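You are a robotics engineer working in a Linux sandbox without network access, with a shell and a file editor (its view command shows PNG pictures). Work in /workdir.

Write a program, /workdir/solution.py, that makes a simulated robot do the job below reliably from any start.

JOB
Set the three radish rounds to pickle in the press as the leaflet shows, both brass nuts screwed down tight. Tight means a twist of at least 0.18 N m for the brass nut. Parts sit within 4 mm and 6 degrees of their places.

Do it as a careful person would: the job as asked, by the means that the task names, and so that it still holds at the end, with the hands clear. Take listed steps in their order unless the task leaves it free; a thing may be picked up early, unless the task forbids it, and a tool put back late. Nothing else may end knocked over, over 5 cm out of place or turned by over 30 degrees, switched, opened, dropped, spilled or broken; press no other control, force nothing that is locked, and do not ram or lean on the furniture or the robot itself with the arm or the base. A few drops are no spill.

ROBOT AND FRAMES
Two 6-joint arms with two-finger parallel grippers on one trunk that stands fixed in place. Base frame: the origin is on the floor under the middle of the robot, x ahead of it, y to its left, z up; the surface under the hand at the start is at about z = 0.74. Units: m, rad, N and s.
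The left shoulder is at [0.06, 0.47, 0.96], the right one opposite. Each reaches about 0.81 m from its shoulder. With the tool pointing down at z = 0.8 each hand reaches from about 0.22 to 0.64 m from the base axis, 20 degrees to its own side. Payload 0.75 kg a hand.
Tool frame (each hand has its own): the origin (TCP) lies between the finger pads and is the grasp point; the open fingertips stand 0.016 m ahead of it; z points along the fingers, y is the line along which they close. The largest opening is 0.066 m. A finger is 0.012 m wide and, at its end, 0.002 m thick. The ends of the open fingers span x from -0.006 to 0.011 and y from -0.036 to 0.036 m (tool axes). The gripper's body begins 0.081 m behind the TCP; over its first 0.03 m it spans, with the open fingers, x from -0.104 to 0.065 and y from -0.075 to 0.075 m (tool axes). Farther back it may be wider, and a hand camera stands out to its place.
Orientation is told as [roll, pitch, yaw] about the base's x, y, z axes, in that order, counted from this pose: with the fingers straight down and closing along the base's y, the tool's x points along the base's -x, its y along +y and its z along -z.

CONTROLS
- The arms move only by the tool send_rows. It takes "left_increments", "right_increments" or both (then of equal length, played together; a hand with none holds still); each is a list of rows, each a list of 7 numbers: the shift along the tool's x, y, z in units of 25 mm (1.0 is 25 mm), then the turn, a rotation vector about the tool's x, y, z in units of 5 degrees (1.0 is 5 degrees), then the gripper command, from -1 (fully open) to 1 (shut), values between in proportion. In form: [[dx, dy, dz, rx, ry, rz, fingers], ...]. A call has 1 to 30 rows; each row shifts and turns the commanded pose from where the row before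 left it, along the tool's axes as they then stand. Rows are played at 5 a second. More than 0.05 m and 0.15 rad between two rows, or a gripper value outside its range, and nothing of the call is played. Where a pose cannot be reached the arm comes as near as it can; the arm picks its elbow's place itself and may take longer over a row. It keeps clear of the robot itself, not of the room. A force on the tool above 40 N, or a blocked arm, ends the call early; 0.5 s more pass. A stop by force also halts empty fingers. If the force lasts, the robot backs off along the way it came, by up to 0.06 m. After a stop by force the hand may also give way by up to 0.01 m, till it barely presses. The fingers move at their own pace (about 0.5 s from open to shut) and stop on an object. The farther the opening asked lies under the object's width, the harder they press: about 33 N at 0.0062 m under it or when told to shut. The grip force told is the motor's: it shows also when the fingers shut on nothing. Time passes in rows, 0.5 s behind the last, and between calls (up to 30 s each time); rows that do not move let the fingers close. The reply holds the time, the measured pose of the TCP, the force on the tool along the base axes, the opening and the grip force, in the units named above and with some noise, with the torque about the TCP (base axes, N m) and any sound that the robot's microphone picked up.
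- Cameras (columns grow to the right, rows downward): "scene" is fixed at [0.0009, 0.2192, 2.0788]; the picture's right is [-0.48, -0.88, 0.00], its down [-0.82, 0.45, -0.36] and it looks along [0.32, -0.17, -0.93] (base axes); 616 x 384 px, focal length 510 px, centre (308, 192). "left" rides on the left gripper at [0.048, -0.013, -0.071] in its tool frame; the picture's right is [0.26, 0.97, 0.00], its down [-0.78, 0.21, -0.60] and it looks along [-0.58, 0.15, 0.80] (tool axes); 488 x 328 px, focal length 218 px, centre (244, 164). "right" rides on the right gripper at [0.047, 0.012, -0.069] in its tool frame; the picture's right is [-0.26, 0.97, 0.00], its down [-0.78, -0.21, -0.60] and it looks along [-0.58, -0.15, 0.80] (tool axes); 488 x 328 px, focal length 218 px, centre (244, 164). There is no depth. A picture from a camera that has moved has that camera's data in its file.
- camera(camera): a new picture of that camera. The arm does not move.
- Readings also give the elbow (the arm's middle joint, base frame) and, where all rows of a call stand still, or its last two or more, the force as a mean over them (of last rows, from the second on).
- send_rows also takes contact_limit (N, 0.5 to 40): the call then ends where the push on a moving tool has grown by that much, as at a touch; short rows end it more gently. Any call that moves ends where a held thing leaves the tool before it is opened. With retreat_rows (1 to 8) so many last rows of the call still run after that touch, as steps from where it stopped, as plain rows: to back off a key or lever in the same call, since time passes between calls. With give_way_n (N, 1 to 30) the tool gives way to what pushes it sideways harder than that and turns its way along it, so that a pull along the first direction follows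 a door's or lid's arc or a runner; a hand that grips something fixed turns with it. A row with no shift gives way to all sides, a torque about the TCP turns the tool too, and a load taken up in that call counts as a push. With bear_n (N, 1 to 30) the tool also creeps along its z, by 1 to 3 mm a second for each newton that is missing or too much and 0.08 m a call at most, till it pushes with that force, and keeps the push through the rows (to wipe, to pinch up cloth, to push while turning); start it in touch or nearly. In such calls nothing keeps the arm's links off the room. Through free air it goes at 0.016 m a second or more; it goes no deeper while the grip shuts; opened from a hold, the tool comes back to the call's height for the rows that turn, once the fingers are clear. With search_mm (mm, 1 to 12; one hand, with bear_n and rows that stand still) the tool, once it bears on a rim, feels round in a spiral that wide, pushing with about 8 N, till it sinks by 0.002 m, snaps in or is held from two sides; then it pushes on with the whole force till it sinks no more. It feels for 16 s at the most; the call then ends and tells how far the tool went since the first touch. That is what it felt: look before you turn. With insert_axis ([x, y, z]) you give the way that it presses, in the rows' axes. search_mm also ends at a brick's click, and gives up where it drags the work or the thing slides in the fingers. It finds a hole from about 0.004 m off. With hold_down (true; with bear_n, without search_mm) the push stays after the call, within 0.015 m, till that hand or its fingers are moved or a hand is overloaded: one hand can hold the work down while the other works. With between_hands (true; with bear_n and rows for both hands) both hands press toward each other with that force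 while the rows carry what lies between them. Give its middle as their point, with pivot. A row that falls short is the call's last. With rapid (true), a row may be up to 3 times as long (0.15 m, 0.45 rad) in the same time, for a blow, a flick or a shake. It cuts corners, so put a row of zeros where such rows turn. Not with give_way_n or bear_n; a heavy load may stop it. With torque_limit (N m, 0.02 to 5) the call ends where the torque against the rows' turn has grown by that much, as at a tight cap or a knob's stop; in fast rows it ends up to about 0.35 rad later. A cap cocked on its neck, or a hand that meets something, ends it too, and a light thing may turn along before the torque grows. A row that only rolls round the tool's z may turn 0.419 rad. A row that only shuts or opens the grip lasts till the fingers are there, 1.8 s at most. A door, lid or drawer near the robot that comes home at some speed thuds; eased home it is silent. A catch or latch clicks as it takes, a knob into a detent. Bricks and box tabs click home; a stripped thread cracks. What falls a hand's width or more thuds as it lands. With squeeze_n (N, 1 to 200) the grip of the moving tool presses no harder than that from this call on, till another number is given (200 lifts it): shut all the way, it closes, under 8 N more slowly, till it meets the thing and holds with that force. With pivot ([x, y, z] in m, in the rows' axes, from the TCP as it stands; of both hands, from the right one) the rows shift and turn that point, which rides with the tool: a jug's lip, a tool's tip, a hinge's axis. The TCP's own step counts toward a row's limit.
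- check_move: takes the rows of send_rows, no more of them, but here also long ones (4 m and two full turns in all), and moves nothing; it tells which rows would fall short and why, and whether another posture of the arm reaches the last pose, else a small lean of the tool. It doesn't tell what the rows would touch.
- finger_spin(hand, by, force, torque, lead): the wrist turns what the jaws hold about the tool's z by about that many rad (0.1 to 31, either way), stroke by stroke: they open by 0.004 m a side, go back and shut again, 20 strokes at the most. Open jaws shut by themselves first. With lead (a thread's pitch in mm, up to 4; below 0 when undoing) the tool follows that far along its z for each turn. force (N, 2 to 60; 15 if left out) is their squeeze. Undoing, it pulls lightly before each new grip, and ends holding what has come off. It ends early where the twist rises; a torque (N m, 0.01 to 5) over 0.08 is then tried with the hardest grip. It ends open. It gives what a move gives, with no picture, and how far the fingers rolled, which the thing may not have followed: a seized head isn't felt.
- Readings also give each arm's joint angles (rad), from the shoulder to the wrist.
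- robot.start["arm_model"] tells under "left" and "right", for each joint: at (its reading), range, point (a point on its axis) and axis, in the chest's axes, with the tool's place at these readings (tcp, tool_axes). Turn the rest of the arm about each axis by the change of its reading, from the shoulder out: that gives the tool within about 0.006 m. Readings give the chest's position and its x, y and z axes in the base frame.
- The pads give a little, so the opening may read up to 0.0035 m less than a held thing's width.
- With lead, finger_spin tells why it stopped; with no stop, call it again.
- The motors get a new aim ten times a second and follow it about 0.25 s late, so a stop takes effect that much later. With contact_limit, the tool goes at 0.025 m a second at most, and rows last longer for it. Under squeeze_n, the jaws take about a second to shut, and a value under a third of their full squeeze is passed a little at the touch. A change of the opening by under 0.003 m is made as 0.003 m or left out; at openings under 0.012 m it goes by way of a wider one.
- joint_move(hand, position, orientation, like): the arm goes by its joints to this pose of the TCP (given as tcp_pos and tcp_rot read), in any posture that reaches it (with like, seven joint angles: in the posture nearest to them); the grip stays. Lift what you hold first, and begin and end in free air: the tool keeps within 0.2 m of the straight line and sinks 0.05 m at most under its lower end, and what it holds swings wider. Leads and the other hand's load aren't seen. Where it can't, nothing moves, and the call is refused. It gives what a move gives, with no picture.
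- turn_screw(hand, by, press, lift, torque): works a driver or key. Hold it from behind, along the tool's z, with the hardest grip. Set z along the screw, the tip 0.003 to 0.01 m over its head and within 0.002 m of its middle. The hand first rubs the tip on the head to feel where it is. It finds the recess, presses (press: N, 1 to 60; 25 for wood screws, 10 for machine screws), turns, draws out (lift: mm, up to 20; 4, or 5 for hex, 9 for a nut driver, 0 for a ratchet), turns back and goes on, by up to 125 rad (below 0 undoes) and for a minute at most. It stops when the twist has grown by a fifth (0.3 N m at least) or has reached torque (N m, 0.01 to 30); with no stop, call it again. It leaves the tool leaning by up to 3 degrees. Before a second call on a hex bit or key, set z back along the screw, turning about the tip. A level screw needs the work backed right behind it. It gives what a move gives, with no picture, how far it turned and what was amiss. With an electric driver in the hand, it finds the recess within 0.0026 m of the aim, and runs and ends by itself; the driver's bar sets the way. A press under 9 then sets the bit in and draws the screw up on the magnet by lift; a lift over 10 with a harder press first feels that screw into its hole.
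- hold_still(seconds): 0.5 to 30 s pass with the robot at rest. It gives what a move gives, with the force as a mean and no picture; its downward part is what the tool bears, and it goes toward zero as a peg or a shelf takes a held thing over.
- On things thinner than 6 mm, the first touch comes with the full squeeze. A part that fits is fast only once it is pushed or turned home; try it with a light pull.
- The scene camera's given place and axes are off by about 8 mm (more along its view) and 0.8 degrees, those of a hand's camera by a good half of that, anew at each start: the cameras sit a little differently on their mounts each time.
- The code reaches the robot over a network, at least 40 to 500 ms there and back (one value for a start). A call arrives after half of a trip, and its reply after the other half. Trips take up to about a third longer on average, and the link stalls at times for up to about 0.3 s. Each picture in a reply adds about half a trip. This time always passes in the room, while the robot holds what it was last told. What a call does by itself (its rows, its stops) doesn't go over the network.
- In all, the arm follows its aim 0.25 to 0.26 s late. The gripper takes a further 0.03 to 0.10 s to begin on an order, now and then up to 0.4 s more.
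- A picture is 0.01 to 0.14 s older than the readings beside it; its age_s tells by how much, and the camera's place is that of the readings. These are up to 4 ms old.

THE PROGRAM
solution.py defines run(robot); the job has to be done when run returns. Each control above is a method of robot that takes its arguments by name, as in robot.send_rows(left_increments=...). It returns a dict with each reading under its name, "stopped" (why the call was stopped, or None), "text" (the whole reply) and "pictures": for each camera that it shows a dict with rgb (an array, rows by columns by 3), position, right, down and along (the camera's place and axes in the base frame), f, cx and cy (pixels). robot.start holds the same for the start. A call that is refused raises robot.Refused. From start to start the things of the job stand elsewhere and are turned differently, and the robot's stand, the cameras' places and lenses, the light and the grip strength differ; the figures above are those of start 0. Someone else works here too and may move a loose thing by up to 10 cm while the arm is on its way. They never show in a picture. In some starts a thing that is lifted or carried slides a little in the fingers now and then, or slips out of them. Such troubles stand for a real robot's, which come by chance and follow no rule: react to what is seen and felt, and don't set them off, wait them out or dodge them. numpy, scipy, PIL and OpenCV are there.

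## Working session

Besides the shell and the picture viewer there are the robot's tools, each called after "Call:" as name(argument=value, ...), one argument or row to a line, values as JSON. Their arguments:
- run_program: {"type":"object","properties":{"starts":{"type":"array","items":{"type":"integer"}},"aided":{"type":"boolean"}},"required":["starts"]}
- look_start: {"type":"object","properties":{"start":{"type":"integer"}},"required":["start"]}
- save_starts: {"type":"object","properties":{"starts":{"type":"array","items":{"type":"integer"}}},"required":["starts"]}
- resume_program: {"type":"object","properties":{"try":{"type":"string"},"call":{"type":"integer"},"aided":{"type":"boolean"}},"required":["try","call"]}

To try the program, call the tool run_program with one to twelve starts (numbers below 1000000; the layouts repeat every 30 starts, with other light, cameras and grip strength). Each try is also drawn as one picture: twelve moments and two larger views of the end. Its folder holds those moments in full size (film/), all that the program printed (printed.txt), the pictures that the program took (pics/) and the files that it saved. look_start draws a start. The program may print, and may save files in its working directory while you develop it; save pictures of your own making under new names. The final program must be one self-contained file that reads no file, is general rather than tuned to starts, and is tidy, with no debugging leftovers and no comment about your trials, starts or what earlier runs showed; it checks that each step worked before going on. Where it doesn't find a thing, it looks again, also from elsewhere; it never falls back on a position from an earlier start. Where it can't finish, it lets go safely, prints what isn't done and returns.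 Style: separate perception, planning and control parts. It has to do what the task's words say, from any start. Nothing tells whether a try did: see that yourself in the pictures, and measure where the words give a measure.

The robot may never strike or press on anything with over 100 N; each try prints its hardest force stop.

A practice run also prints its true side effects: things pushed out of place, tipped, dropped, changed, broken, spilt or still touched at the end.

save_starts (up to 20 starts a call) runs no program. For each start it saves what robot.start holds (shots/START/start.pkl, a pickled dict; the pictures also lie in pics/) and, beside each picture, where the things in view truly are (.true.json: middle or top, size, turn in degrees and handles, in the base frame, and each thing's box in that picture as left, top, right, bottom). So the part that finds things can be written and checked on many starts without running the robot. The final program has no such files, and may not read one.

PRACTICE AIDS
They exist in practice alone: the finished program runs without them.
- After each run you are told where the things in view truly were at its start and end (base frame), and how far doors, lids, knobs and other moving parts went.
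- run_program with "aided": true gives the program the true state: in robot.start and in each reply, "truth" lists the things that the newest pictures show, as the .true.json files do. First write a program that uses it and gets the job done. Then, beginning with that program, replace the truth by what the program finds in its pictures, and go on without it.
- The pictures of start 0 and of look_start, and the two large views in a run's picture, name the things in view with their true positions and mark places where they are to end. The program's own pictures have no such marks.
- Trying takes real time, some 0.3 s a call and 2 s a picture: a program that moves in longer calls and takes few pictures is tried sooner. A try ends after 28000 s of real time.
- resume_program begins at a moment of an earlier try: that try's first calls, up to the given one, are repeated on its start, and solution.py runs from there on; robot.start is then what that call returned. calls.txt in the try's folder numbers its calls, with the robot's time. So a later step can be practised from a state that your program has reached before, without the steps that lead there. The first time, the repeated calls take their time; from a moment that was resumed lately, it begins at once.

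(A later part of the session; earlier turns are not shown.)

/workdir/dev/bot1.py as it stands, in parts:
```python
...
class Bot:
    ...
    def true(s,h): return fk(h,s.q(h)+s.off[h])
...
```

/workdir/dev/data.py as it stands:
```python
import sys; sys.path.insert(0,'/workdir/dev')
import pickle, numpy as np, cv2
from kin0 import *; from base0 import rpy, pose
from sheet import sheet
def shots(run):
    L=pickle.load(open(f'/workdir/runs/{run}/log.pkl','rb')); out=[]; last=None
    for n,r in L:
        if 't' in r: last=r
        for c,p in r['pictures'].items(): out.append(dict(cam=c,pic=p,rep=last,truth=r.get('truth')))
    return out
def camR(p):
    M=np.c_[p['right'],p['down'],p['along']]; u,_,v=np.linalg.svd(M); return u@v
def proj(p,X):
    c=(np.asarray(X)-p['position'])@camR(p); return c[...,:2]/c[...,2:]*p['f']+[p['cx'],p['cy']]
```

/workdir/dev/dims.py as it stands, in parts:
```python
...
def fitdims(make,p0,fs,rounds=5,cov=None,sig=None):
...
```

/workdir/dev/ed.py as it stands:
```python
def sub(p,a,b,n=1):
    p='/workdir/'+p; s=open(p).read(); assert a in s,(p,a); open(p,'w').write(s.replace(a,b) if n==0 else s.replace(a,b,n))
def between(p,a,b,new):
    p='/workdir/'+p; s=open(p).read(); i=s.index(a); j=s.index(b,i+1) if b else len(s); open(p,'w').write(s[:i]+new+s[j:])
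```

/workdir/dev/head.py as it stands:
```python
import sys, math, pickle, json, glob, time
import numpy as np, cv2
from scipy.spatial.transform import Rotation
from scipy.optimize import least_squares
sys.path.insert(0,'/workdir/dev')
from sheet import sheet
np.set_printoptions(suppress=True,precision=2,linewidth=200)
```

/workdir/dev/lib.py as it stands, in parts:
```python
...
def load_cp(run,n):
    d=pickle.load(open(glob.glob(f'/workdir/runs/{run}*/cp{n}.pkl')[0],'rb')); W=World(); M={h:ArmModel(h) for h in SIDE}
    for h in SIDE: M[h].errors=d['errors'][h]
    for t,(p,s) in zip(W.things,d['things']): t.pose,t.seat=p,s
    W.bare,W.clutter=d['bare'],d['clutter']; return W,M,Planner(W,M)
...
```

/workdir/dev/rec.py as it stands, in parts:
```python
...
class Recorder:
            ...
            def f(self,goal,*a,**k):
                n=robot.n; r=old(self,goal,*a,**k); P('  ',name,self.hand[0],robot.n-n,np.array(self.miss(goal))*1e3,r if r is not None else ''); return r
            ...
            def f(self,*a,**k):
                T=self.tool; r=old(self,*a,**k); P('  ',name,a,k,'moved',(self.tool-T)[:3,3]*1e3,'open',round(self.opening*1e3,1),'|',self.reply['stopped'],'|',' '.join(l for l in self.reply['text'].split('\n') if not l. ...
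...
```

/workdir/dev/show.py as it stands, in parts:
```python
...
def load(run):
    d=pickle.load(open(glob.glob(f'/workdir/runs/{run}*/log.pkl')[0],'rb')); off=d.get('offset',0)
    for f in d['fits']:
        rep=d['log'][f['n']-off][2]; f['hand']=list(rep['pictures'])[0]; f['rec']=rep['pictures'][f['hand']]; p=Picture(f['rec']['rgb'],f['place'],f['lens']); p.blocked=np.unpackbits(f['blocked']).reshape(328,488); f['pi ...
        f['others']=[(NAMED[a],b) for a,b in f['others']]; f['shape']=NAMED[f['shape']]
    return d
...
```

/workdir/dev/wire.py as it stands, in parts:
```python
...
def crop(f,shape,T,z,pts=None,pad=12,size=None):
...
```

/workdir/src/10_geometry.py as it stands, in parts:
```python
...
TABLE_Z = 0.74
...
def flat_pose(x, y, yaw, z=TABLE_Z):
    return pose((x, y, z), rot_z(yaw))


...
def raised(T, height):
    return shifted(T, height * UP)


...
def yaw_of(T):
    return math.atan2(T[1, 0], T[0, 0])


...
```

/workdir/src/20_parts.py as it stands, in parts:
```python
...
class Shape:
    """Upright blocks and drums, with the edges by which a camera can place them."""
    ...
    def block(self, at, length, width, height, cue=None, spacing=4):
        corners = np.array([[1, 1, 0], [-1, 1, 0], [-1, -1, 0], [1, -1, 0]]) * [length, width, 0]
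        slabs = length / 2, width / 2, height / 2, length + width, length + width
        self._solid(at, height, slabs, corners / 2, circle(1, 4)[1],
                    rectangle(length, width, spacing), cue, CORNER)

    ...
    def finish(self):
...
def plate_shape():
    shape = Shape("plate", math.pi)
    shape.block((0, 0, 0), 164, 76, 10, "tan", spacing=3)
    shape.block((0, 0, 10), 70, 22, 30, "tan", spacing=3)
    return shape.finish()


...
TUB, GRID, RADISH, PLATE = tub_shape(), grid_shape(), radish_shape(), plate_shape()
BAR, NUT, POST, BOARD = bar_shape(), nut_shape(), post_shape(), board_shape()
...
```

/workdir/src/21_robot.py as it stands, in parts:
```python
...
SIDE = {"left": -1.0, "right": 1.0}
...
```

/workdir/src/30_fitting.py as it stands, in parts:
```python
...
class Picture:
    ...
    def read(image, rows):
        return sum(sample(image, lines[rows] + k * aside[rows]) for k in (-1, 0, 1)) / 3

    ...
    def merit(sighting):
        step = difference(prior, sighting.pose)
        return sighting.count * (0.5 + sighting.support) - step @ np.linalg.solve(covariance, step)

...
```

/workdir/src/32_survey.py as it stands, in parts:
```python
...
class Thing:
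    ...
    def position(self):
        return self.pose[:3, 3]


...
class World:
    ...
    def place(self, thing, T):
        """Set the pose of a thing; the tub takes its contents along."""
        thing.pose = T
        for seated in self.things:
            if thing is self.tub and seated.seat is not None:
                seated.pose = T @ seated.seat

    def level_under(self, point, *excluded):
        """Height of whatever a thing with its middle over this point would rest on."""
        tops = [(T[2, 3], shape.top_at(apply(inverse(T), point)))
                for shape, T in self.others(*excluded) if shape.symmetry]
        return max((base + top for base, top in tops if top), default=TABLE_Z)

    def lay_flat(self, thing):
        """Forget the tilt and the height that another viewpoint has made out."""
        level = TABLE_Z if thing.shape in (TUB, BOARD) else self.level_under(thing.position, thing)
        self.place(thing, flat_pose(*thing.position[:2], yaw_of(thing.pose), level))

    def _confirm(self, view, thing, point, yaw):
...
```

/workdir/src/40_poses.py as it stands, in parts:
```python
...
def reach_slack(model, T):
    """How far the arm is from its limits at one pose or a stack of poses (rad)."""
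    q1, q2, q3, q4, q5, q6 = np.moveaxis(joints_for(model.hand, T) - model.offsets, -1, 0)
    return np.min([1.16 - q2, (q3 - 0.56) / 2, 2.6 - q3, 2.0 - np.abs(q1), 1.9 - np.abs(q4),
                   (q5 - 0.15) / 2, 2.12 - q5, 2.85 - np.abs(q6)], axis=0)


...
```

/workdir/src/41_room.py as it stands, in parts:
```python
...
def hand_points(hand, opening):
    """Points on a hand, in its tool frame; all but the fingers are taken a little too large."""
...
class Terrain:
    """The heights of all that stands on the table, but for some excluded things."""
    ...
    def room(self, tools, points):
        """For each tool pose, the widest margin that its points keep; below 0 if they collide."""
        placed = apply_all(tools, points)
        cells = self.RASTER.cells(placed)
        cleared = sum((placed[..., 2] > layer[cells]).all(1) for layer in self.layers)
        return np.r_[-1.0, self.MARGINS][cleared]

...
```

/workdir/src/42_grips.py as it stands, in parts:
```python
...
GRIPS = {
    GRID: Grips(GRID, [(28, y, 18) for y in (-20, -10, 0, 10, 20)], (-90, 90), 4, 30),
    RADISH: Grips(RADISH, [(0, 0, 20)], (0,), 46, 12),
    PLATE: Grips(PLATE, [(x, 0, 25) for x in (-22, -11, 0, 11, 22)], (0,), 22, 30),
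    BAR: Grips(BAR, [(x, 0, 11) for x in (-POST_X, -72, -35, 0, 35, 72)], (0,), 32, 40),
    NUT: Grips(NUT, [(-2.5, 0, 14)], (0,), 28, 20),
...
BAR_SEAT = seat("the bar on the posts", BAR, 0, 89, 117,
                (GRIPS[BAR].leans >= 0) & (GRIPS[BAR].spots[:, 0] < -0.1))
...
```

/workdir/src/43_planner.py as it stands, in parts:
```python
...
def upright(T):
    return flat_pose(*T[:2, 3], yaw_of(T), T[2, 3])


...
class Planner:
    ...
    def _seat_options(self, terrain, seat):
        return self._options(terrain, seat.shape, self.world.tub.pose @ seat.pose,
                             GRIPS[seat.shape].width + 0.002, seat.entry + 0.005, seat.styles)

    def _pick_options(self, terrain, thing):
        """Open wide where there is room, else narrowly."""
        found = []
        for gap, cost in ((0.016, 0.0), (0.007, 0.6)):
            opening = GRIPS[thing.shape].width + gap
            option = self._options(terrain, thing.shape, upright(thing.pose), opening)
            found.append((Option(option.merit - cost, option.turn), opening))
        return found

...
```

```bash
cd /workdir && cat dev/p1.py dev/dims.py dev/wire.py dev/show.py; ls runs; tail -40 runs/022*/dev.txt
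```

```text
exec(open('/workdir/dev/lib.py').read())
from lay import layout
def true_world(s):
    W=World(); R=TopView.RASTER; c=np.zeros(R.shape,np.uint8); pts=R.points(0)
    for t in layout(s):
        T=flat_pose(*t['centre'][:2],math.radians(t['yaw']),t['centre'][2]-t['size'][2]/2)
        if t['name'] in SH:
            th=next((x for x in W.things if x.shape is SH[t['name']] and x.pose is None),None)
            if th: th.pose=T; T[2,3]=TABLE_Z+(0.006 if T[2,3]>.7445 else 0.003 if T[2,3]>.7415 else 0)
        else: cv2.fillConvexPoly(c,R.hull(apply(T,np.array([[1,1,0],[1,-1,0],[-1,1,0],[-1,-1,0]])*(np.array(t['size'])/2+.006))),1)
    c[(pts[...,0]>.715)&(np.abs(pts[...,1]+.02)<.19)]=1
    d=cv2.distanceTransform(c,cv2.DIST_L2,3)*R.cell
    W.clutter=c*(TABLE_Z+.06+np.where(pts[...,0]>.7,1.4,.3)*d); W.bare=(c==0)&(pts[...,0]>.25); return W
def lean_of(G): return round(math.degrees(math.asin(G[2,0]*-1)))
def play(s,seed=0,shake=False):
    W=true_world(s); rng=np.random.default_rng(seed+s); M={h:ArmModel(h) for h in SIDE}
    for m in M.values(): m.errors[:6]=rng.normal(size=6)*np.radians([1,.8,1,3,2,3])
    P=Planner(W,M); out=[]; t0=time.time(); W.tub.pose[2,3]=TABLE_Z
    def do(m):
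        if isinstance(m,Carry):
            out.append(f"{m.thing.shape.name[:3]}{'' if m.seat else '>'}{m.hand[0].upper()}{lean_of(m.grip)}({m.merit:.1f})"); m.thing.pose=m.target
            if m.seat: m.thing.seat=inverse(W.tub.pose)@m.target
        elif isinstance(m,Slide): out.append(f"slide-{m.thing.shape.name[:3]}{m.hand[0].upper()}{round(math.degrees(math.acos(-m.press[2,2])))}{(m.shift[:2]*100).round().astype(int)}"); m.thing.pose=shifted(m.thing.pose,m.shift)
        else:
            out.append(f"drag{m.hand[0].upper()}{lean_of(m.grip)}{(m.shift[:2]*1e3).round().astype(int)}"); a=(W.tub.pose@m.post)[:3,3]+m.shift; b=(W.tub.pose@inverse(m.post))[:3,3]; u=unit(a-b)*np.sign(m.post[0,3])
            W.place(W.tub,flat_pose(*(a-u*m.post[0,3])[:2],math.atan2(u[1],u[0])))
    for k in range(8):
        m=P.tub_move()
        if m is None: break
        do(m)
    out.append(f'tub{(W.tub.position[:2]*1e3).round().astype(int)}')
    for st in [GRID_SEAT,*RADISH_SEATS,PLATE_SEAT,BAR_SEAT,*NUT_SEATS]:
        for k in range(7):
            ths=[t for t in W.things if t.shape is st.shape and t.seat is None]
            if shake and k==0:
                t=ths[0]; te=Terrain(W,t); c=shifted(flat_pose(*t.position[:2],yaw_of(t.pose)),np.c_[rng.uniform(-.07,.07,(200,2)),np.zeros(200)]); c=c[(te.crowding(t.shape,c,.005)==0)&(c[:,0,3]<.68)]
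                if len(c): t.pose=c[0]
            m=P.next_move(ths,st)
            if m is None: out.append('FAIL:'+st.name); t=ths[0]; t.seat=st.pose; t.pose=W.tub.pose@st.pose; break
            do(m)
            if getattr(m,'seat',None): break
        else: out.append('LOOP')
    print(s,*out,f'{time.time()-t0:.0f}s',flush=True)
if __name__=='__main__':
    for s in eval(sys.argv[1]): play(s,shake=len(sys.argv)>2)
exec(open('/workdir/dev/wire.py').read())
def fitdims(make,p0,fs,rounds=5,cov=None,sig=None):
    p=np.array(p0,float); poses=[f['pose'] for f in fs]
    for r in range(rounds):
        sh=make(*p); S=[fit(f['pic'],sh,T,cov if cov is not None else spread(1.5,1),f['others'],tries=0) for f,T in zip(fs,poses)]; poses=[s.pose for s in S]
        def res(x):
            s2=make(*x[:len(p)]); assert len(s2.point)==len(sh.point),(len(s2.point),len(sh.point)); out=[]
            for k,(f,s) in enumerate(zip(fs,S)):
                T=nudged(s.pose,x[len(p)+6*k:][:6]*1e-3); out.append(misfit(f['pic'],s2,T,s.matches)); out.append(np.linalg.solve(np.linalg.cholesky(f['cov']),difference(f['prior'],T))*.5)
            out.append((x[:len(p)]-p)*2)
            return np.concatenate(out)
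        o=least_squares(res,np.r_[p,np.zeros(6*len(fs))],loss='soft_l1',f_scale=.4,max_nfev=8); p=o.x[:len(p)]
        print(p,[f'{s.support:.2f}' for s in S],np.median(np.abs(o.fun)).round(2))
    return p,poses
exec(open('/workdir/dev/show.py').read().split("if __name__")[0])
def crop(f,shape,T,z,pts=None,pad=12,size=None):
    u=f['pic'].project(T,shape.corners if pts is None else pts); lo=np.maximum(u.min(0)-pad,0).astype(int); hi=np.minimum(u.max(0)+pad,[488,328]).astype(int)
    if size: z=min(size[0]/(hi-lo)[0],size[1]/(hi-lo)[1])
    im=cv2.resize(np.ascontiguousarray(f['rec']['rgb'][lo[1]:hi[1],lo[0]:hi[0],::-1]).astype(np.uint8),None,fx=z,fy=z,interpolation=cv2.INTER_CUBIC)
    allp=np.vstack([shape.point]+list(shape.footprints))
    for q in f['pic'].project(T,allp): cv2.circle(im,tuple(np.round((q-lo+.5)*z-.5).astype(int)),1,(0,0,255),-1)
    if size: im=cv2.copyMakeBorder(im,0,max(0,size[1]-im.shape[0]),0,max(0,size[0]-im.shape[1]),0)[:size[1],:size[0]]
    return im
exec(open('/workdir/dev/lib.py').read())
NAMED={s.name:s for s in (TUB,GRID,RADISH,PLATE,BAR,NUT,BOARD)}
def load(run):
    d=pickle.load(open(glob.glob(f'/workdir/runs/{run}*/log.pkl')[0],'rb')); off=d.get('offset',0)
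    for f in d['fits']:
        rep=d['log'][f['n']-off][2]; f['hand']=list(rep['pictures'])[0]; f['rec']=rep['pictures'][f['hand']]; p=Picture(f['rec']['rgb'],f['place'],f['lens']); p.blocked=np.unpackbits(f['blocked']).reshape(328,488); f['pic']=p
        f['others']=[(NAMED[a],b) for a,b in f['others']]; f['shape']=NAMED[f['shape']]
    return d
if __name__=='__main__':
    d=load(sys.argv[1]); ns=eval(sys.argv[2]); z=float(sys.argv[3]) if len(sys.argv)>3 else 1; ims=[]
    for n in ns:
        fs=[f for f in d['fits'] if f['n']==n]
        if fs: ims.append(overlay(fs[0]['pic'],[(f['shape'],f['pose'],match_edges(f['pic'],f['shape'],f['pose'],spread(.1,.1),f['others'])) for f in fs],z))
        else: ims.append(cv2.resize(list(d['log'][n-d.get('offset',0)][2]['pictures'].values())[0]['rgb'][:,:,::-1].astype(np.uint8),(int(488*z),int(328*z))))
    sheet(ims,max(1,int(1950//(488*z))),'/workdir/tmp/a.png',1,ns)
003_start3
004_start0
005_start11
006_start7
007_start7
008_start7
009_start7
010_start0
010_start21
011_start21
012_start21
013_start21
014_start21
014_start5
015_start7
016_start7
017_start21
017_start7
018_start21
018_start7
019_start21
019_start7
020_start21
021_start21
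022_start21
[348 549s] CARRY nut right lean -8 merit 4.3 [ 449.2 -310. ] -> [ 435. -340.]
[350 557s]    fit nut 0.82/51 [-2.7  1.1 -1.4] [-0.6 -1.8 -0.7] err [ 5.9  2.6 -1.4] yaw 0.0 tilt 1.9/0
[351 558s]    settle r 0 [ 2.   1.4 -4.2] 
[352 558s]    fit nut 0.86/53 [-0.6  0.3 -1.2] [1.8 2.7 0. ] err [ 5.8  2.5 -2.6] yaw 0.0 tilt 1.5/0
[353 559s]    fingers 44 -> 44.1 0.1
[354 560s]    settle r 1 [ 0.9  0.5 -4.6] 
[357 564s]    descend r 3 [ 0.3  0.6 -0.6] False
[358 566s]    fingers 0 -> 27.7 17.1
[361 568s]    fit nut 0.68/33 [-0.8  0.5 -0.1] [ 0.4  1.4 -0. ] err [ 5.3  2.5 -2.7] yaw 0.0 tilt 3.5/1
[361 568s]    fit nut 0.69/34 [-1.5  0.4 -1.1] [0.8 6.4 0.8] err [ 5.5  2.3 -3.7] yaw 0.0 tilt 8.3/1
[363 570s]    fit nut 0.66/32 [ 0.1 -0.  -0.1] [ 0.  -0.1 -0. ] err [ 5.6  2.9 -2.5] yaw 0.0 tilt 0.2/3
[363 570s]    fit nut 0.66/32 [ 0.1  0.1 -0.4] [ 0.6  0.7 -0.1] err [ 5.7  2.9 -2.8] yaw 0.0 tilt 1.0/3
[363 570s]    fit nut 0.69/34 [-0.2  0.4 -1.7] [ 2.4  4.7 -0.1] err [ 6.   3.  -4.2] yaw 0.0 tilt 5.3/3
[368 577s]    descend r 4 [ 2.1 13.1 -2.1] True
[369 578s]    fingers 42 -> 41.8 0.1
[373 582s]    fit nut 0.89/55 [ 0.2 -0.1 -2.4] [0.3 0.9 0.1] err [ 6.4  2.7 -2.4] yaw 0.0 tilt 0.9/0
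[373 582s] CARRY nut right lean -8 merit 4.3 [ 402.  -256.3] -> [ 390. -280.]
[375 587s]    fit nut 0.91/56 [-1.7  2.3 -1.5] [ 0.7 -1.6  0.4] err [ 5.3  2.6 -1.5] yaw 0.0 tilt 1.8/0
[376 589s]    settle r 0 [ 1.7  1.9 -0.4] 
[377 589s]    fit nut 0.83/51 [-0.5  0.  -0.5] [ 0.6  1.8 -0. ] err [ 5.1  2.5 -2. ] yaw 0.0 tilt 1.3/0
[378 590s]    fingers 44 -> 44.8 0.1
[379 592s]    settle r 1 [ 0.6 -0.4  6.3] 
[382 596s]    descend r 3 [ 0.6  0.3 -0.4] False
[383 597s]    fingers 0 -> 28.5 17.4
[386 600s]    fit nut 0.71/36 [-1.5  0.4 -1.1] [ 0.4  5.7 -0. ] err [ 4.5  2.2 -3.1] yaw 0.0 tilt 6.1/0
[386 600s]    fit nut 0.69/40 [ 2.6 -0.9 -6.6] [-1.5  2.   0.1] err [ 7.9  3.2 -8.6] yaw 0.0 tilt 2.1/0
[388 602s]    fit nut 0.75/37 [-0.3 -0.  -0.1] [-0.1  0.4 -0. ] err [ 5.4  2.  -2.2] yaw 0.0 tilt 0.4/6
[388 602s]    fit nut 0.72/36 [-0.6 -0.1 -0.4] [-0.4  2.2 -0.1] err [ 5.4  2.  -2.5] yaw 0.0 tilt 2.2/6
[388 602s]    fit nut 0.68/34 [-0.7 -0.2 -0.4] [-0.8  2.6 -0.1] err [ 5.4  1.9 -2.5] yaw 0.0 tilt 2.7/6
[393 608s]    descend r 4 [ 3.7 11.4 -1.7] True
[394 609s]    fingers 42 -> 41.8 0.1
[398 613s]    fit nut 0.87/54 [ 0.3  0.3 -2.9] [ 1.1  0.9 -0.1] err [ 5.6  2.7 -2.9] yaw 0.0 tilt 1.4/0
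[398 613s] Traceback (most recent call last):
  File "solution.py", line 2116, in run
    for s in seats[sum(t.seat is not None for t in job.world.things):UPTO]: job.fill(s)
                                                                            ~~~~~~~~^^^
  File "solution.py", line 2032, in fill
    raise Setback("no way was found")
<run_path>.Setback: no way was found
```

```bash
cd /workdir && ls runs/022*/; grep -n "CARRY\|SLIDE\|SETB" runs/022*/dev.txt; cat > tmp/d1.py <<'E'
exec(open('/workdir/dev/lib.py').read())
import sys
for n in (322,348):
    W,M,P=load_cp('022',n); th=W.bar; te=Terrain(W,th); g=GRIPS[BAR]
    print(th.position*1e3,np.degrees(yaw_of(th.pose)))
    T=upright(th.pose)
    for hand in SIDE:
        tools=(T@g.turns)[None]@g.poses[:,None]
        sl=np.minimum(reach_slack(M[hand],tools),reach_slack(M[hand],raised(tools,.05)))
        for t in range(2):
            print(hand,t,sl[:14,t],te.room(tools[:14,t],hand_points(hand,.048))*1e3)
    print(P._seat_options(te,BAR_SEAT).merit[:,:14])
E
python tmp/d1.py
```

```text
calls.txt
cp286.pkl
cp322.pkl
cp348.pkl
cp373.pkl
dev.txt
film
film.png
log.pkl
pics
printed.txt
solution.py
1:[286 0s] CARRY plate right lean -30 merit 3.9 [611.5 -90.3] -> the plate on the rounds
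30:[322 508s] CARRY bar right lean 0 merit 3.6 [ 615.5 -317.7] -> [ 585. -295.]
44:[348 549s] CARRY nut right lean -8 merit 4.3 [ 449.2 -310. ] -> [ 435. -340.]
60:[373 582s] CARRY nut right lean -8 merit 4.3 [ 402.  -256.3] -> [ 390. -280.]
[ 615.46 -317.69  740.02] 100.67134338681562
left 0 [-0.24 -0.23 -0.22 -0.21 -0.21 -0.21 -0.21 -0.21 -0.22 -0.22 -0.23 -0.24 -0.25 -0.26] [    7.     7.     4.     4. -1000. -1000. -1000. -1000. -1000. -1000. -1000. -1000. -1000. -1000.]
left 1 [-0.24 -0.23 -0.22 -0.21 -0.21 -0.21 -0.21 -0.21 -0.22 -0.23 -0.24 -0.25 -0.27 -0.29] [12. 12. 12. 12. 12. 12. 12. 12. 12. 12. 12. 12. 12. 12.]
right 0 [ 0.06  0.08  0.1   0.11  0.12  0.11  0.08  0.05  0.02 -0.02 -0.08 -0.15 -0.28 -0.3 ] [    7.     7.     4.     4. -1000. -1000. -1000. -1000. -1000. -1000. -1000. -1000. -1000. -1000.]
right 1 [ 0.06  0.07  0.07  0.06  0.04 -0.   -0.1  -0.21 -0.22 -0.23 -0.24 -0.26 -0.27 -0.29] [12. 12. 12. 12. 12. 12. 12. 12. 12. 12. 12. 12. 12. 12.]
[[-inf -inf -inf -inf -inf 2.12 2.12 2.11 2.1  2.08 2.05 2.02 1.99 1.95]
 [-inf -inf -inf -inf -inf 2.12 2.12 2.11 2.1  2.08 2.06 2.03 1.99 1.95]]
[ 587.61 -294.28  735.69] 135.18729059820694
left 0 [-0.24 -0.23 -0.22 -0.22 -0.21 -0.21 -0.21 -0.22 -0.22 -0.23 -0.23 -0.24 -0.25 -0.26] [-1000. -1000. -1000. -1000. -1000. -1000. -1000. -1000. -1000. -1000. -1000. -1000. -1000. -1000.]
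left 1 [-0.24 -0.23 -0.23 -0.22 -0.21 -0.21 -0.21 -0.22 -0.23 -0.24 -0.25 -0.26 -0.28 -0.3 ] [-1000. -1000. -1000. -1000. -1000. -1000. -1000. -1000. -1000. -1000. -1000. -1000. -1000. -1000.]
right 0 [ 0.14  0.12  0.1   0.06 -0.02 -0.21 -0.21 -0.22 -0.22 -0.23 -0.24 -0.26 -0.27 -0.29] [-1000. -1000. -1000. -1000. -1000. -1000. -1000. -1000. -1000. -1000. -1000. -1000. -1000. -1000.]
right 1 [0.14 0.19 0.23 0.26 0.3  0.33 0.35 0.36 0.36 0.35 0.33 0.32 0.29 0.26] [-1000. -1000. -1000. -1000. -1000. -1000. -1000. -1000. -1000. -1000. -1000. -1000. -1000. -1000.]
[[-inf -inf -inf -inf -inf 2.12 2.12 2.11 2.1  2.08 2.05 2.02 1.99 1.95]
 [-inf -inf -inf -inf -inf 2.12 2.12 2.11 2.1  2.08 2.06 2.03 1.99 1.95]]
```

```bash
cd /workdir && cat > tmp/d2.py <<'E'
exec(open('/workdir/dev/dims.py').read())
d=load('022'); fs=[f for f in d['fits'] if f['shape'] is PLATE]; fs=list({f['n']:f for f in fs}.values()); print([f['n'] for f in fs])
def make(l,w,h,hl,hw,hh):
    s=Shape('plate',math.pi); s.block((0,0,0),164,76,10,'tan',spacing=3); s.block((0,0,10),70,26,30,'tan',spacing=3); s.finish()
    k=s.solid==1; s.point[k]*=[hl/70,hw/26,1]; s.point[k,2]=h*1e-3+(s.point[k,2]-.01)*(hh-h)/30; s.point[~k]*=[l/164,w/76,h/10]; return s
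fs=fs[:2]+[f for f in load('020')['fits'] if f['shape'] is PLATE][:1]+fs[-1:]
p,poses=fitdims(make,[164,76,10,70,26,40],fs)
sh=make(*p); cv2.imwrite('tmp/a.png',np.vstack([np.hstack([crop(f,sh,T,3,size=(800,500)) for f,T in list(zip(fs,poses))[k:k+2]]) for k in (0,2)]))
E
python tmp/d2.py; python -c "
import json
for t in json.load(open('/workdir/shots/21/pics/000_scene.true.json'))['things']:
    if t['name'] in('pressing plate','cross bar','brass nut','press tub'): print(t)"
```

```text
[289, 291, 300, 302, 304, 307, 322]
[164.86  76.6    7.27  69.04  25.56  37.13] ['1.00', '0.98', '0.99', '0.74'] 0.14
[164.93  76.69   6.24  69.04  25.56  36.21] ['1.00', '0.98', '1.00', '0.73'] 0.15
[165.    76.66   6.01  69.15  25.59  35.81] ['1.00', '0.98', '1.00', '0.76'] 0.13
[165.05  76.7    5.9   69.21  25.62  35.61] ['1.00', '0.98', '1.00', '0.76'] 0.13
[165.11  76.72   5.77  69.28  25.63  35.44] ['1.00', '0.98', '1.00', '0.76'] 0.13
{'name': 'press tub', 'centre': [0.497, -0.08, 0.799], 'size': [0.25, 0.116, 0.119], 'yaw': -90.0, 'tilt': 0, 'foot_top_z': [0.74, 0.859], 'box': [249, 138, 381, 223]}
{'name': 'pressing plate', 'centre': [0.623, -0.094, 0.76], 'size': [0.164, 0.076, 0.04], 'yaw': -93.0, 'tilt': 0, 'foot_top_z': [0.74, 0.78], 'box': [294, 97, 380, 154]}
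{'name': 'cross bar', 'centre': [0.606, -0.324, 0.748], 'size': [0.25, 0.032, 0.016], 'yaw': -81.0, 'tilt': 0, 'foot_top_z': [0.74, 0.756], 'box': [381, 146, 489, 171]}
{'name': 'brass nut', 'centre': [0.44, -0.313, 0.749], 'size': [0.029, 0.029, 0.018], 'yaw': -169.0, 'tilt': 0, 'foot_top_z': [0.74, 0.758], 'box': [413, 228, 428, 243]}
{'name': 'brass nut', 'centre': [0.394, -0.258, 0.749], 'size': [0.029, 0.029, 0.018], 'yaw': 1.0, 'tilt': 0, 'foot_top_z': [0.74, 0.758], 'box': [381, 243, 397, 259]}
```

View /workdir/tmp/a.png

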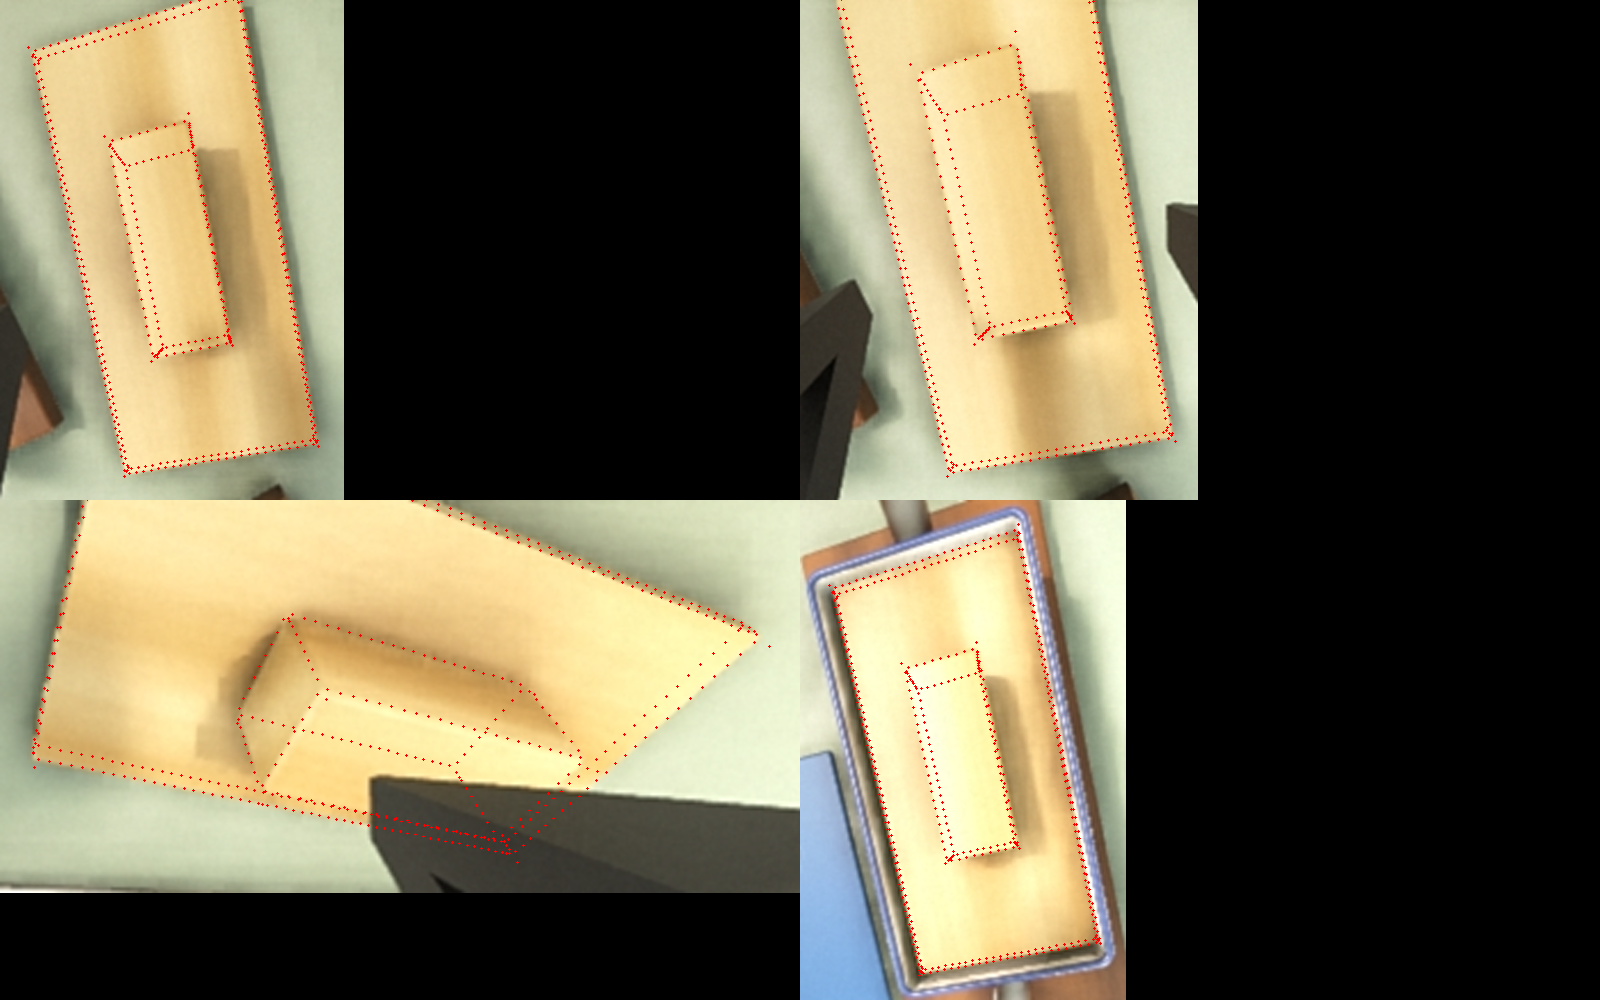

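```bash
cd /workdir && cat > tmp/e.py <<'E'
exec(open('/workdir/dev/ed.py').read())
sub('src/20_parts.py','(0, 0, 10), 70, 22, 30','(0, 0, 10), 70, 26, 30')
sub('src/42_grips.py','(0,), 22, 30)','(0,), 26, 30)')
sub('src/32_survey.py','''    def lay_flat(self, thing):
        """Forget the tilt and the height that another viewpoint has made out."""
        level = TABLE_Z if thing.shape in (TUB, BOARD) else self.level_under(thing.position, thing)
        self.place(thing, flat_pose(*thing.position[:2], yaw_of(thing.pose), level))
''','''    def resting(self, thing):
        """A thing's pose without the tilt and the height that one viewpoint has made out."""
        level = TABLE_Z if thing.shape in (TUB, BOARD) else self.level_under(thing.position, thing)
        return flat_pose(*thing.position[:2], yaw_of(thing.pose), level)

    def lay_flat(self, thing):
        self.place(thing, self.resting(thing))
''')
sub('src/43_planner.py','thing.shape, upright(thing.pose), opening)','thing.shape, self.world.resting(thing), opening)')
E
python tmp/e.py; cat src/30_fitting.py; dev/go.sh 6 022 322
```

```text
# ======================================================================================
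# Perception: fitting a shape to the edges in a picture
# ======================================================================================

NEAR = 0.2
Matches = namedtuple("Matches", "index pixel normal worth crease tried")
Sighting = namedtuple("Sighting", "pose support count matches")


def sample(image, pixels):
    pixels = pixels.astype(np.float32)
    return cv2.remap(image, pixels[..., 0], pixels[..., 1], cv2.INTER_LINEAR,
                     borderMode=cv2.BORDER_REPLICATE)


class Picture:
    """A picture with the place and lens of its camera."""

    def __init__(self, rgb, place, lens):
        self.rgb = np.asarray(rgb, np.float32)
        self.place, self.lens = place, np.array(lens, float)
        self.blocked = np.zeros(self.rgb.shape[:2], np.uint8)
        self.blocked[:2], self.blocked[-2:], self.blocked[:, :2], self.blocked[:, -2:] = 1, 1, 1, 1
        self._logs, self._cues = cv2.split(np.log(self.rgb + 8)), {}

    def cue(self, name):
        if name not in self._cues:
            self._cues[name] = CUES[name](*self._logs)
        return self._cues[name]

    def pixels(self, points):
        """Pixels of points that are given along the camera's axes."""
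        return points[..., :2] / np.maximum(points[..., 2:], 0.002) * self.lens[0] + self.lens[1:]

    def project(self, T, points):
        return self.pixels(apply(inverse(self.place) @ T, points))

    def block(self, T, hulls, margin):
        """Leave out the part of the picture that these convex hulls cover."""
        for hull in hulls:
            outline = cv2.convexHull(np.clip(self.project(T, hull), -9000, 9000).astype(np.int32))
            cv2.fillConvexPoly(self.blocked, outline, 1)
            cv2.polylines(self.blocked, [outline], True, 1, 2 * margin)

    def is_clear(self, pixels):
        return sample(self.blocked, pixels.reshape(1, -1, 2)).reshape(pixels.shape[:-1]) == 0


def crossings(shape, origin, targets):
    """Where rays from origin (0) through targets (1) enter and leave each solid."""
    start = (origin - shape.centres) @ SLAB_AXES.T
    pace = ((targets - origin) @ SLAB_AXES.T)[:, None] + 1e-12
    first, second = (-shape.slabs - start) / pace, (shape.slabs - start) / pace
    return np.minimum(first, second).max(2), np.maximum(first, second).min(2)


def visible_edges(picture, shape, T, others):
    """Indices of the edge points that the picture should show, and which of them are creases.

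    A crease has the thing itself on both sides.
    """
    view = inverse(T) @ picture.place
    eye = view[:3, 3]
    sight = unit(eye - shape.point)
    facing, other = (shape.face * sight).sum(1), (shape.other * sight).sum(1)
    creases = (shape.kind == CORNER) & (np.minimum(facing, other) > 0.08)
    seen = np.where(shape.kind <= OUTLINE, facing * other < 0, facing > 0.15) | creases
    depth = (shape.point - eye) @ view[:3, 2]
    seen &= (depth > 0.02) & ((depth < NEAR) | (shape.kind != FINE_MARK))
    index = np.flatnonzero(seen & picture.is_clear(picture.project(T, shape.point)))
    if len(shape.centres) and len(index):
        enter, leave = crossings(shape, eye, shape.point[index] + 0.0005 * shape.face[index])
        hits = (enter < leave) & (leave > 0) & (np.arange(len(shape.centres)) != shape.solid[index, None])
        creases[index] |= hits.any(1) & (shape.kind[index] <= OUTLINE)
        index = index[~(hits & (enter < 0.99)).any(1)]
    index = index[~creases[index] | (depth[index] < 2 * NEAR)]
    for other_shape, other_pose in others:
        relative = inverse(other_pose) @ T
        enter, leave = crossings(other_shape, apply(relative, eye),
                                 apply(relative, shape.point[index]))
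        index = index[~((enter < leave) & (leave > 0) & (enter < 0.97)).any(1)]
    return index, creases[index]


def telling_edges(picture, shape, T, others):
    index, creases = visible_edges(picture, shape, T, others)
    return index[~creases]


def edge_frames(picture, shape, T, index):
    """Pixels of edge points, and the directions in which they lead off the thing."""
    points = shape.point[index]
    pixels = picture.project(T, points)
    along = unit(picture.project(T, points + 1e-4 * shape.tangent[index]) - pixels)
    outward = shape.other[index] + shape.face[index] * (shape.kind[index, None] <= OUTLINE)
    normals = along[:, ::-1] * [-1, 1]
    flip = ((picture.project(T, points + 1e-4 * outward) - pixels) * normals).sum(1) < 0
    return pixels, np.where(flip[:, None], -normals, normals)


def edge_jacobian(picture, T, points, normals):
    """How far edge points move across their edges (pixels) when T is nudged."""
    relative = inverse(picture.place) @ T
    seen = apply(relative, points)
    depth = np.maximum(seen[:, 2:], 0.002)
    pull = np.c_[normals, -(normals * seen[:, :2]).sum(1, keepdims=True) / depth]
    pull = pull * picture.lens[0] / depth @ relative[:3, :3]
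    return np.c_[pull, np.cross(points, pull)]


def smoothed(profiles, sigma):
    return cv2.GaussianBlur(profiles, (int(sigma * 6) | 1, 1), sigma, borderType=cv2.BORDER_REPLICATE)


def edge_profiles(picture, shape, index, pixels, normals, steps):
    """Along a line across each edge point: its cue's strength, plain contrast, and the colours."""
    lines = pixels[:, None] + steps[:, None] * normals[:, None]
    aside = (normals[:, ::-1] * [-1.2, 1.2])[:, None]

    def read(image, rows):
        return sum(sample(image, lines[rows] + k * aside[rows]) for k in (-1, 0, 1)) / 3

    def fall(values):
        return -5 * np.gradient(smoothed(values, 1.6), axis=1)

    ridges, strength = shape.kind[index, None] == RIDGE, np.zeros(lines.shape[:2], np.float32)
    for cue in np.unique(shape.cue[index]):
        rows = shape.cue[index] == cue
        values = read(picture.cue(CUE_NAMES[cue]), rows)
        strength[rows] = np.where(ridges[rows], 2 * (smoothed(values, 2.5) - smoothed(values, 7)), fall(values))
    colours = read(picture.rgb, slice(None))
    contrast = np.linalg.norm(fall(np.log(colours + 20)), axis=2)
    clear = cv2.dilate(sample(picture.blocked, lines), np.ones((1, 5), np.uint8)) == 0
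    return strength * clear, contrast * clear, colours


def peak_merits(strength, least, offsets):
    """Peaks of the profiles, the strong and the near ones first; offsets are in standard deviations."""
    peaks = (strength >= np.roll(strength, 1, 1)) & (strength >= np.roll(strength, -1, 1))
    peaks &= (strength > least) & (np.abs(offsets) <= 2.5)
    return peaks * np.sqrt(np.abs(strength)) * np.exp(-0.25 * offsets ** 2)


def match_edges(picture, shape, T, covariance, others):
    """Look across each visible edge point, as far as the pose is in doubt, for its edge.

    Where glare or shade hides the thing's colour, any sharp edge will do, but is worth less.
    """
    index, creases = visible_edges(picture, shape, T, others)
    if not len(index):
        return Matches(index, np.zeros((0, 2)), np.zeros((0, 2)), np.zeros(0), creases, 0)
    pixels, normals = edge_frames(picture, shape, T, index)
    J = edge_jacobian(picture, T, shape.point[index], normals)
    doubt = np.clip(np.sqrt(((J @ covariance) * J).sum(1)), 1.0, 12.0)[:, None]
    half = int(5 * doubt.max()) + 10
    steps = np.arange(-half, half + 1) * 0.5
    strength, contrast, colours = edge_profiles(picture, shape, index, pixels, normals, steps)
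    merit = peak_merits(strength, 0.07, steps / doubt)
    typical = merit.any(1) & ~creases
    contrast *= creases[:, None] | (strength > -0.07) & (shape.kind[index, None] != RIDGE)
    merit = np.where(typical[:, None], merit, peak_merits(contrast, 0.18, steps / doubt))
    rows = np.flatnonzero(merit.any(1))
    around = (rows[:, None], merit[rows].argmax(1)[:, None] + np.arange(-4, 5))
    # A step lies where the colour changes fastest, a ridge where the cue is strongest.
    colours, strength = colours[around], strength[around]
    jump = colours[:, -2:].mean(1) - colours[:, :2].mean(1)
    change = np.gradient((colours * jump[:, None]).sum(2), axis=1)
    weights = np.where(shape.kind[index[rows], None] == RIDGE, strength, change)
    weights = np.maximum(weights - 0.3 * weights.max(1, keepdims=True), 1e-6)
    offsets = (weights * steps[around[1]]).sum(1) / weights.sum(1)
    found = pixels[rows] + offsets[:, None] * normals[rows]
    tried = np.where(shape.cue[index] == CUE_NAMES.index("mirror"), 0.5, 1.0)[~creases].sum()
    return Matches(index[rows], found, normals[rows], np.where(typical[rows], 1.0, 0.6), creases[rows], tried)


def misfit(picture, shape, T, matches):
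    gaps = picture.project(T, shape.point[matches.index]) - matches.pixel
    return (gaps * matches.normal).sum(1)


def refine(picture, shape, T, prior, covariance, others, doubt):
    """Pull T onto the edges, with a search that narrows from doubt down to a pixel."""
    stiffness = np.linalg.inv(covariance)
    for share in (1.0, 0.6, 0.35, 0.2, 0.1, 0.03, 0.0):
        matches = match_edges(picture, shape, T, doubt * share ** 2, others)
        points = shape.point[matches.index]
        for _ in range(3):
            J = edge_jacobian(picture, T, points, matches.normal)
            gaps = misfit(picture, shape, T, matches)
            scale = 0.6 + 0.7 * share * np.sqrt(((J @ doubt) * J).sum(1)).clip(0, 12)
            weights = matches.worth ** 2 / (scale ** 2 + gaps ** 2)
            information = J.T @ (J * weights[:, None])
            pull = J.T @ (weights * gaps) + stiffness @ difference(prior, T)
            T = nudged(T, -np.linalg.solve(information + stiffness, pull))
    worth = matches.worth * (np.abs(misfit(picture, shape, T, matches)) < 1.3)
    return Sighting(T, worth[~matches.crease].sum() / max(matches.tried, 1), worth.sum(), matches)


def likely_poses(picture, shape, prior, covariance, others, keep):
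    """Among many poses drawn round the prior, those under which most edges show."""
    index = telling_edges(picture, shape, prior, others)
    if len(index) < 8:
        return []
    index = index[::1 + len(index) // 90]
    _, normals = edge_frames(picture, shape, prior, index)
    steps = np.random.default_rng(0).multivariate_normal(np.zeros(6), covariance, 4000) * 1.2
    turns = Rotation.from_rotvec(steps[:, 3:]).as_matrix()
    pixels = picture.project(prior, shape.point[index] @ turns.transpose(0, 2, 1) + steps[:, None, :3])
    scores = np.zeros(pixels.shape[:2])
    for cue, kind in set(zip(shape.cue[index], shape.kind[index] == RIDGE)):
        columns = (shape.cue[index] == cue) & ((shape.kind[index] == RIDGE) == kind)
        image = cv2.GaussianBlur(picture.cue(CUE_NAMES[cue]), (0, 0), 2.5)
        at, across = pixels[:, columns], 4 * normals[columns]
        inner, outer = sample(image, at - across), sample(image, at + across)
        rise = 4 * (sample(image, at) - (inner + outer) / 2) if kind else inner - outer
        scores[:, columns] = np.clip(rise, -0.1, 0.2)
    totals = (scores * (sample(picture.blocked, pixels) == 0)).sum(1)
    chosen = []
    for k in np.argsort(-totals)[:200]:
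        if len(chosen) < keep and all(np.abs(pixels[k] - pixels[j]).mean() > 4 for j in chosen):
            chosen.append(k)
    return [nudged(prior, steps[k]) for k in chosen]


def fit(picture, shape, prior, covariance, others=(), tries=3):
    """The pose near the prior that the picture supports best."""
    sightings = [refine(picture, shape, prior, prior, covariance, others, covariance)]
    for T in likely_poses(picture, shape, prior, covariance, others, tries):
        sightings.append(refine(picture, shape, T, prior, covariance, others, covariance / 6))

    def merit(sighting):
        step = difference(prior, sighting.pose)
        return sighting.count * (0.5 + sighting.support) - step @ np.linalg.solve(covariance, step)

    return max(sightings, key=merit)
2122 solution.py
```

Call:
resume_program(
  try="022_start21",
  call=36,
  aided=true,
)

```text
start 21: the program ran to its end; ended at 89 s after 3 calls; force stops 0; side effects: pp grid is still touched; picture: runs/023_start21/film.png
truly, at the start (base frame, m): radish round middle [0.575, 0.103, 0.751], turned -47.0 degrees; radish round middle [0.304, -0.096, 0.751], turned -89.0 degrees; radish round middle [0.517, -0.291, 0.751], turned -85.0 degrees; press tub middle [0.497, -0.08, 0.799], turned -90.0 degrees; drain grid middle [0.396, 0.144, 0.751], turned 4.0 degrees; pressing plate middle [0.623, -0.094, 0.76], turned -93.0 degrees; cross bar middle [0.606, -0.324, 0.748], turned -81.0 degrees; brass nut middle [0.44, -0.313, 0.749], turned -169.0 degrees; brass nut middle [0.394, -0.258, 0.749], turned 1.0 degrees; small cutting board middle [0.372, -0.08, 0.743], turned -90.0 degrees; thumb nut middle [0.437, -0.58, 0.75], turned -90.0 degrees; noodle chute middle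 [0.497, 0.298, 0.764], turned 180.0 degrees; fan guard middle [0.607, -0.595, 0.774], turned -90.0 degrees; thumb nut middle [0.437, -0.66, 0.75], turned -90.0 degrees; noodle chute middle [0.497, 0.368, 0.764], turned 180.0 degrees; leaflet middle [0.807, -0.137, 0.873], turned -85.0 degrees
truly, at the end (base frame, m): radish round middle [0.575, 0.103, 0.751], turned -47.0 degrees; radish round middle [0.304, -0.096, 0.751], turned -89.0 degrees; radish round middle [0.517, -0.291, 0.751], turned -85.0 degrees; press tub middle [0.497, -0.08, 0.799], turned -90.0 degrees; drain grid middle [0.396, 0.144, 0.771], turned 5.0 degrees; pressing plate middle [0.623, -0.094, 0.76], turned -93.0 degrees; cross bar middle [0.606, -0.324, 0.748], turned -81.0 degrees; brass nut middle [0.44, -0.313, 0.749], turned -169.0 degrees; brass nut middle [0.394, -0.258, 0.749], turned 1.0 degrees; noodle chute middle [0.497, 0.298, 0.764], turned 180.0 degrees; small cutting board middle [0.372, -0.08, 0.743], turned -90.0 degrees; noodle chute middle [0.497, 0.368, 0.764], turned 180.0 degrees; noodle chute middle [0.497, 0.438, 0.764], turned 180.0 degrees; short post middle [0.367, 0.512, 0.771], turned -90.0 degrees; short post middle [0.412, 0.512, 0.771], turned -90.0 degrees; medium post middle [0.457, 0.512, 0.791], turned -90.0 degrees
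```

Call:
resume_program(
  try="022_start21",
  call=322,
  aided=true,
)

```text
start 21: the program ran to its end; ended at 608 s after 69 calls; force stops 0; side effects: none; picture: runs/024_start21/film.png
truly, at the start (base frame, m): radish round middle [0.575, 0.103, 0.751], turned -47.0 degrees; radish round middle [0.304, -0.096, 0.751], turned -89.0 degrees; radish round middle [0.517, -0.291, 0.751], turned -85.0 degrees; press tub middle [0.497, -0.08, 0.799], turned -90.0 degrees; drain grid middle [0.396, 0.144, 0.751], turned 4.0 degrees; pressing plate middle [0.623, -0.094, 0.76], turned -93.0 degrees; cross bar middle [0.606, -0.324, 0.748], turned -81.0 degrees; brass nut middle [0.44, -0.313, 0.749], turned -169.0 degrees; brass nut middle [0.394, -0.258, 0.749], turned 1.0 degrees; small cutting board middle [0.372, -0.08, 0.743], turned -90.0 degrees; thumb nut middle [0.437, -0.58, 0.75], turned -90.0 degrees; noodle chute middle [0.497, 0.298, 0.764], turned 180.0 degrees; fan guard middle [0.607, -0.595, 0.774], turned -90.0 degrees; thumb nut middle [0.437, -0.66, 0.75], turned -90.0 degrees; noodle chute middle [0.497, 0.368, 0.764], turned 180.0 degrees; leaflet middle [0.807, -0.137, 0.873], turned -85.0 degrees
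truly, at the end (base frame, m): press tub middle [0.474, -0.014, 0.799], turned -90.0 degrees; drain grid middle [0.473, -0.013, 0.774], turned 90.0 degrees; pressing plate middle [0.477, -0.011, 0.809], turned -90.0 degrees; cross bar middle [0.474, -0.013, 0.838], turned -90.0 degrees; brass nut middle [0.44, -0.313, 0.749], turned -169.0 degrees; brass nut middle [0.394, -0.258, 0.749], turned 1.0 degrees; short post middle [0.367, 0.512, 0.771], turned -90.0 degrees; short post middle [0.412, 0.512, 0.771], turned -90.0 degrees; medium post middle [0.457, 0.512, 0.791], turned -90.0 degrees; thumb nut middle [0.437, -0.58, 0.75], turned -90.0 degrees; thumb nut middle [0.437, -0.66, 0.75], turned -90.0 degrees; medium post middle [0.502, 0.512, 0.791], turned -90.0 degrees; tall post middle [0.547, 0.512, 0.811], turned -90.0 degrees; post rack middle [0.502, 0.512, 0.751], turned -90.0 degrees; noodle chute middle [0.497, 0.438, 0.764], turned 180.0 degrees; tall post middle [0.592, 0.512, 0.811], turned -90.0 degrees
```

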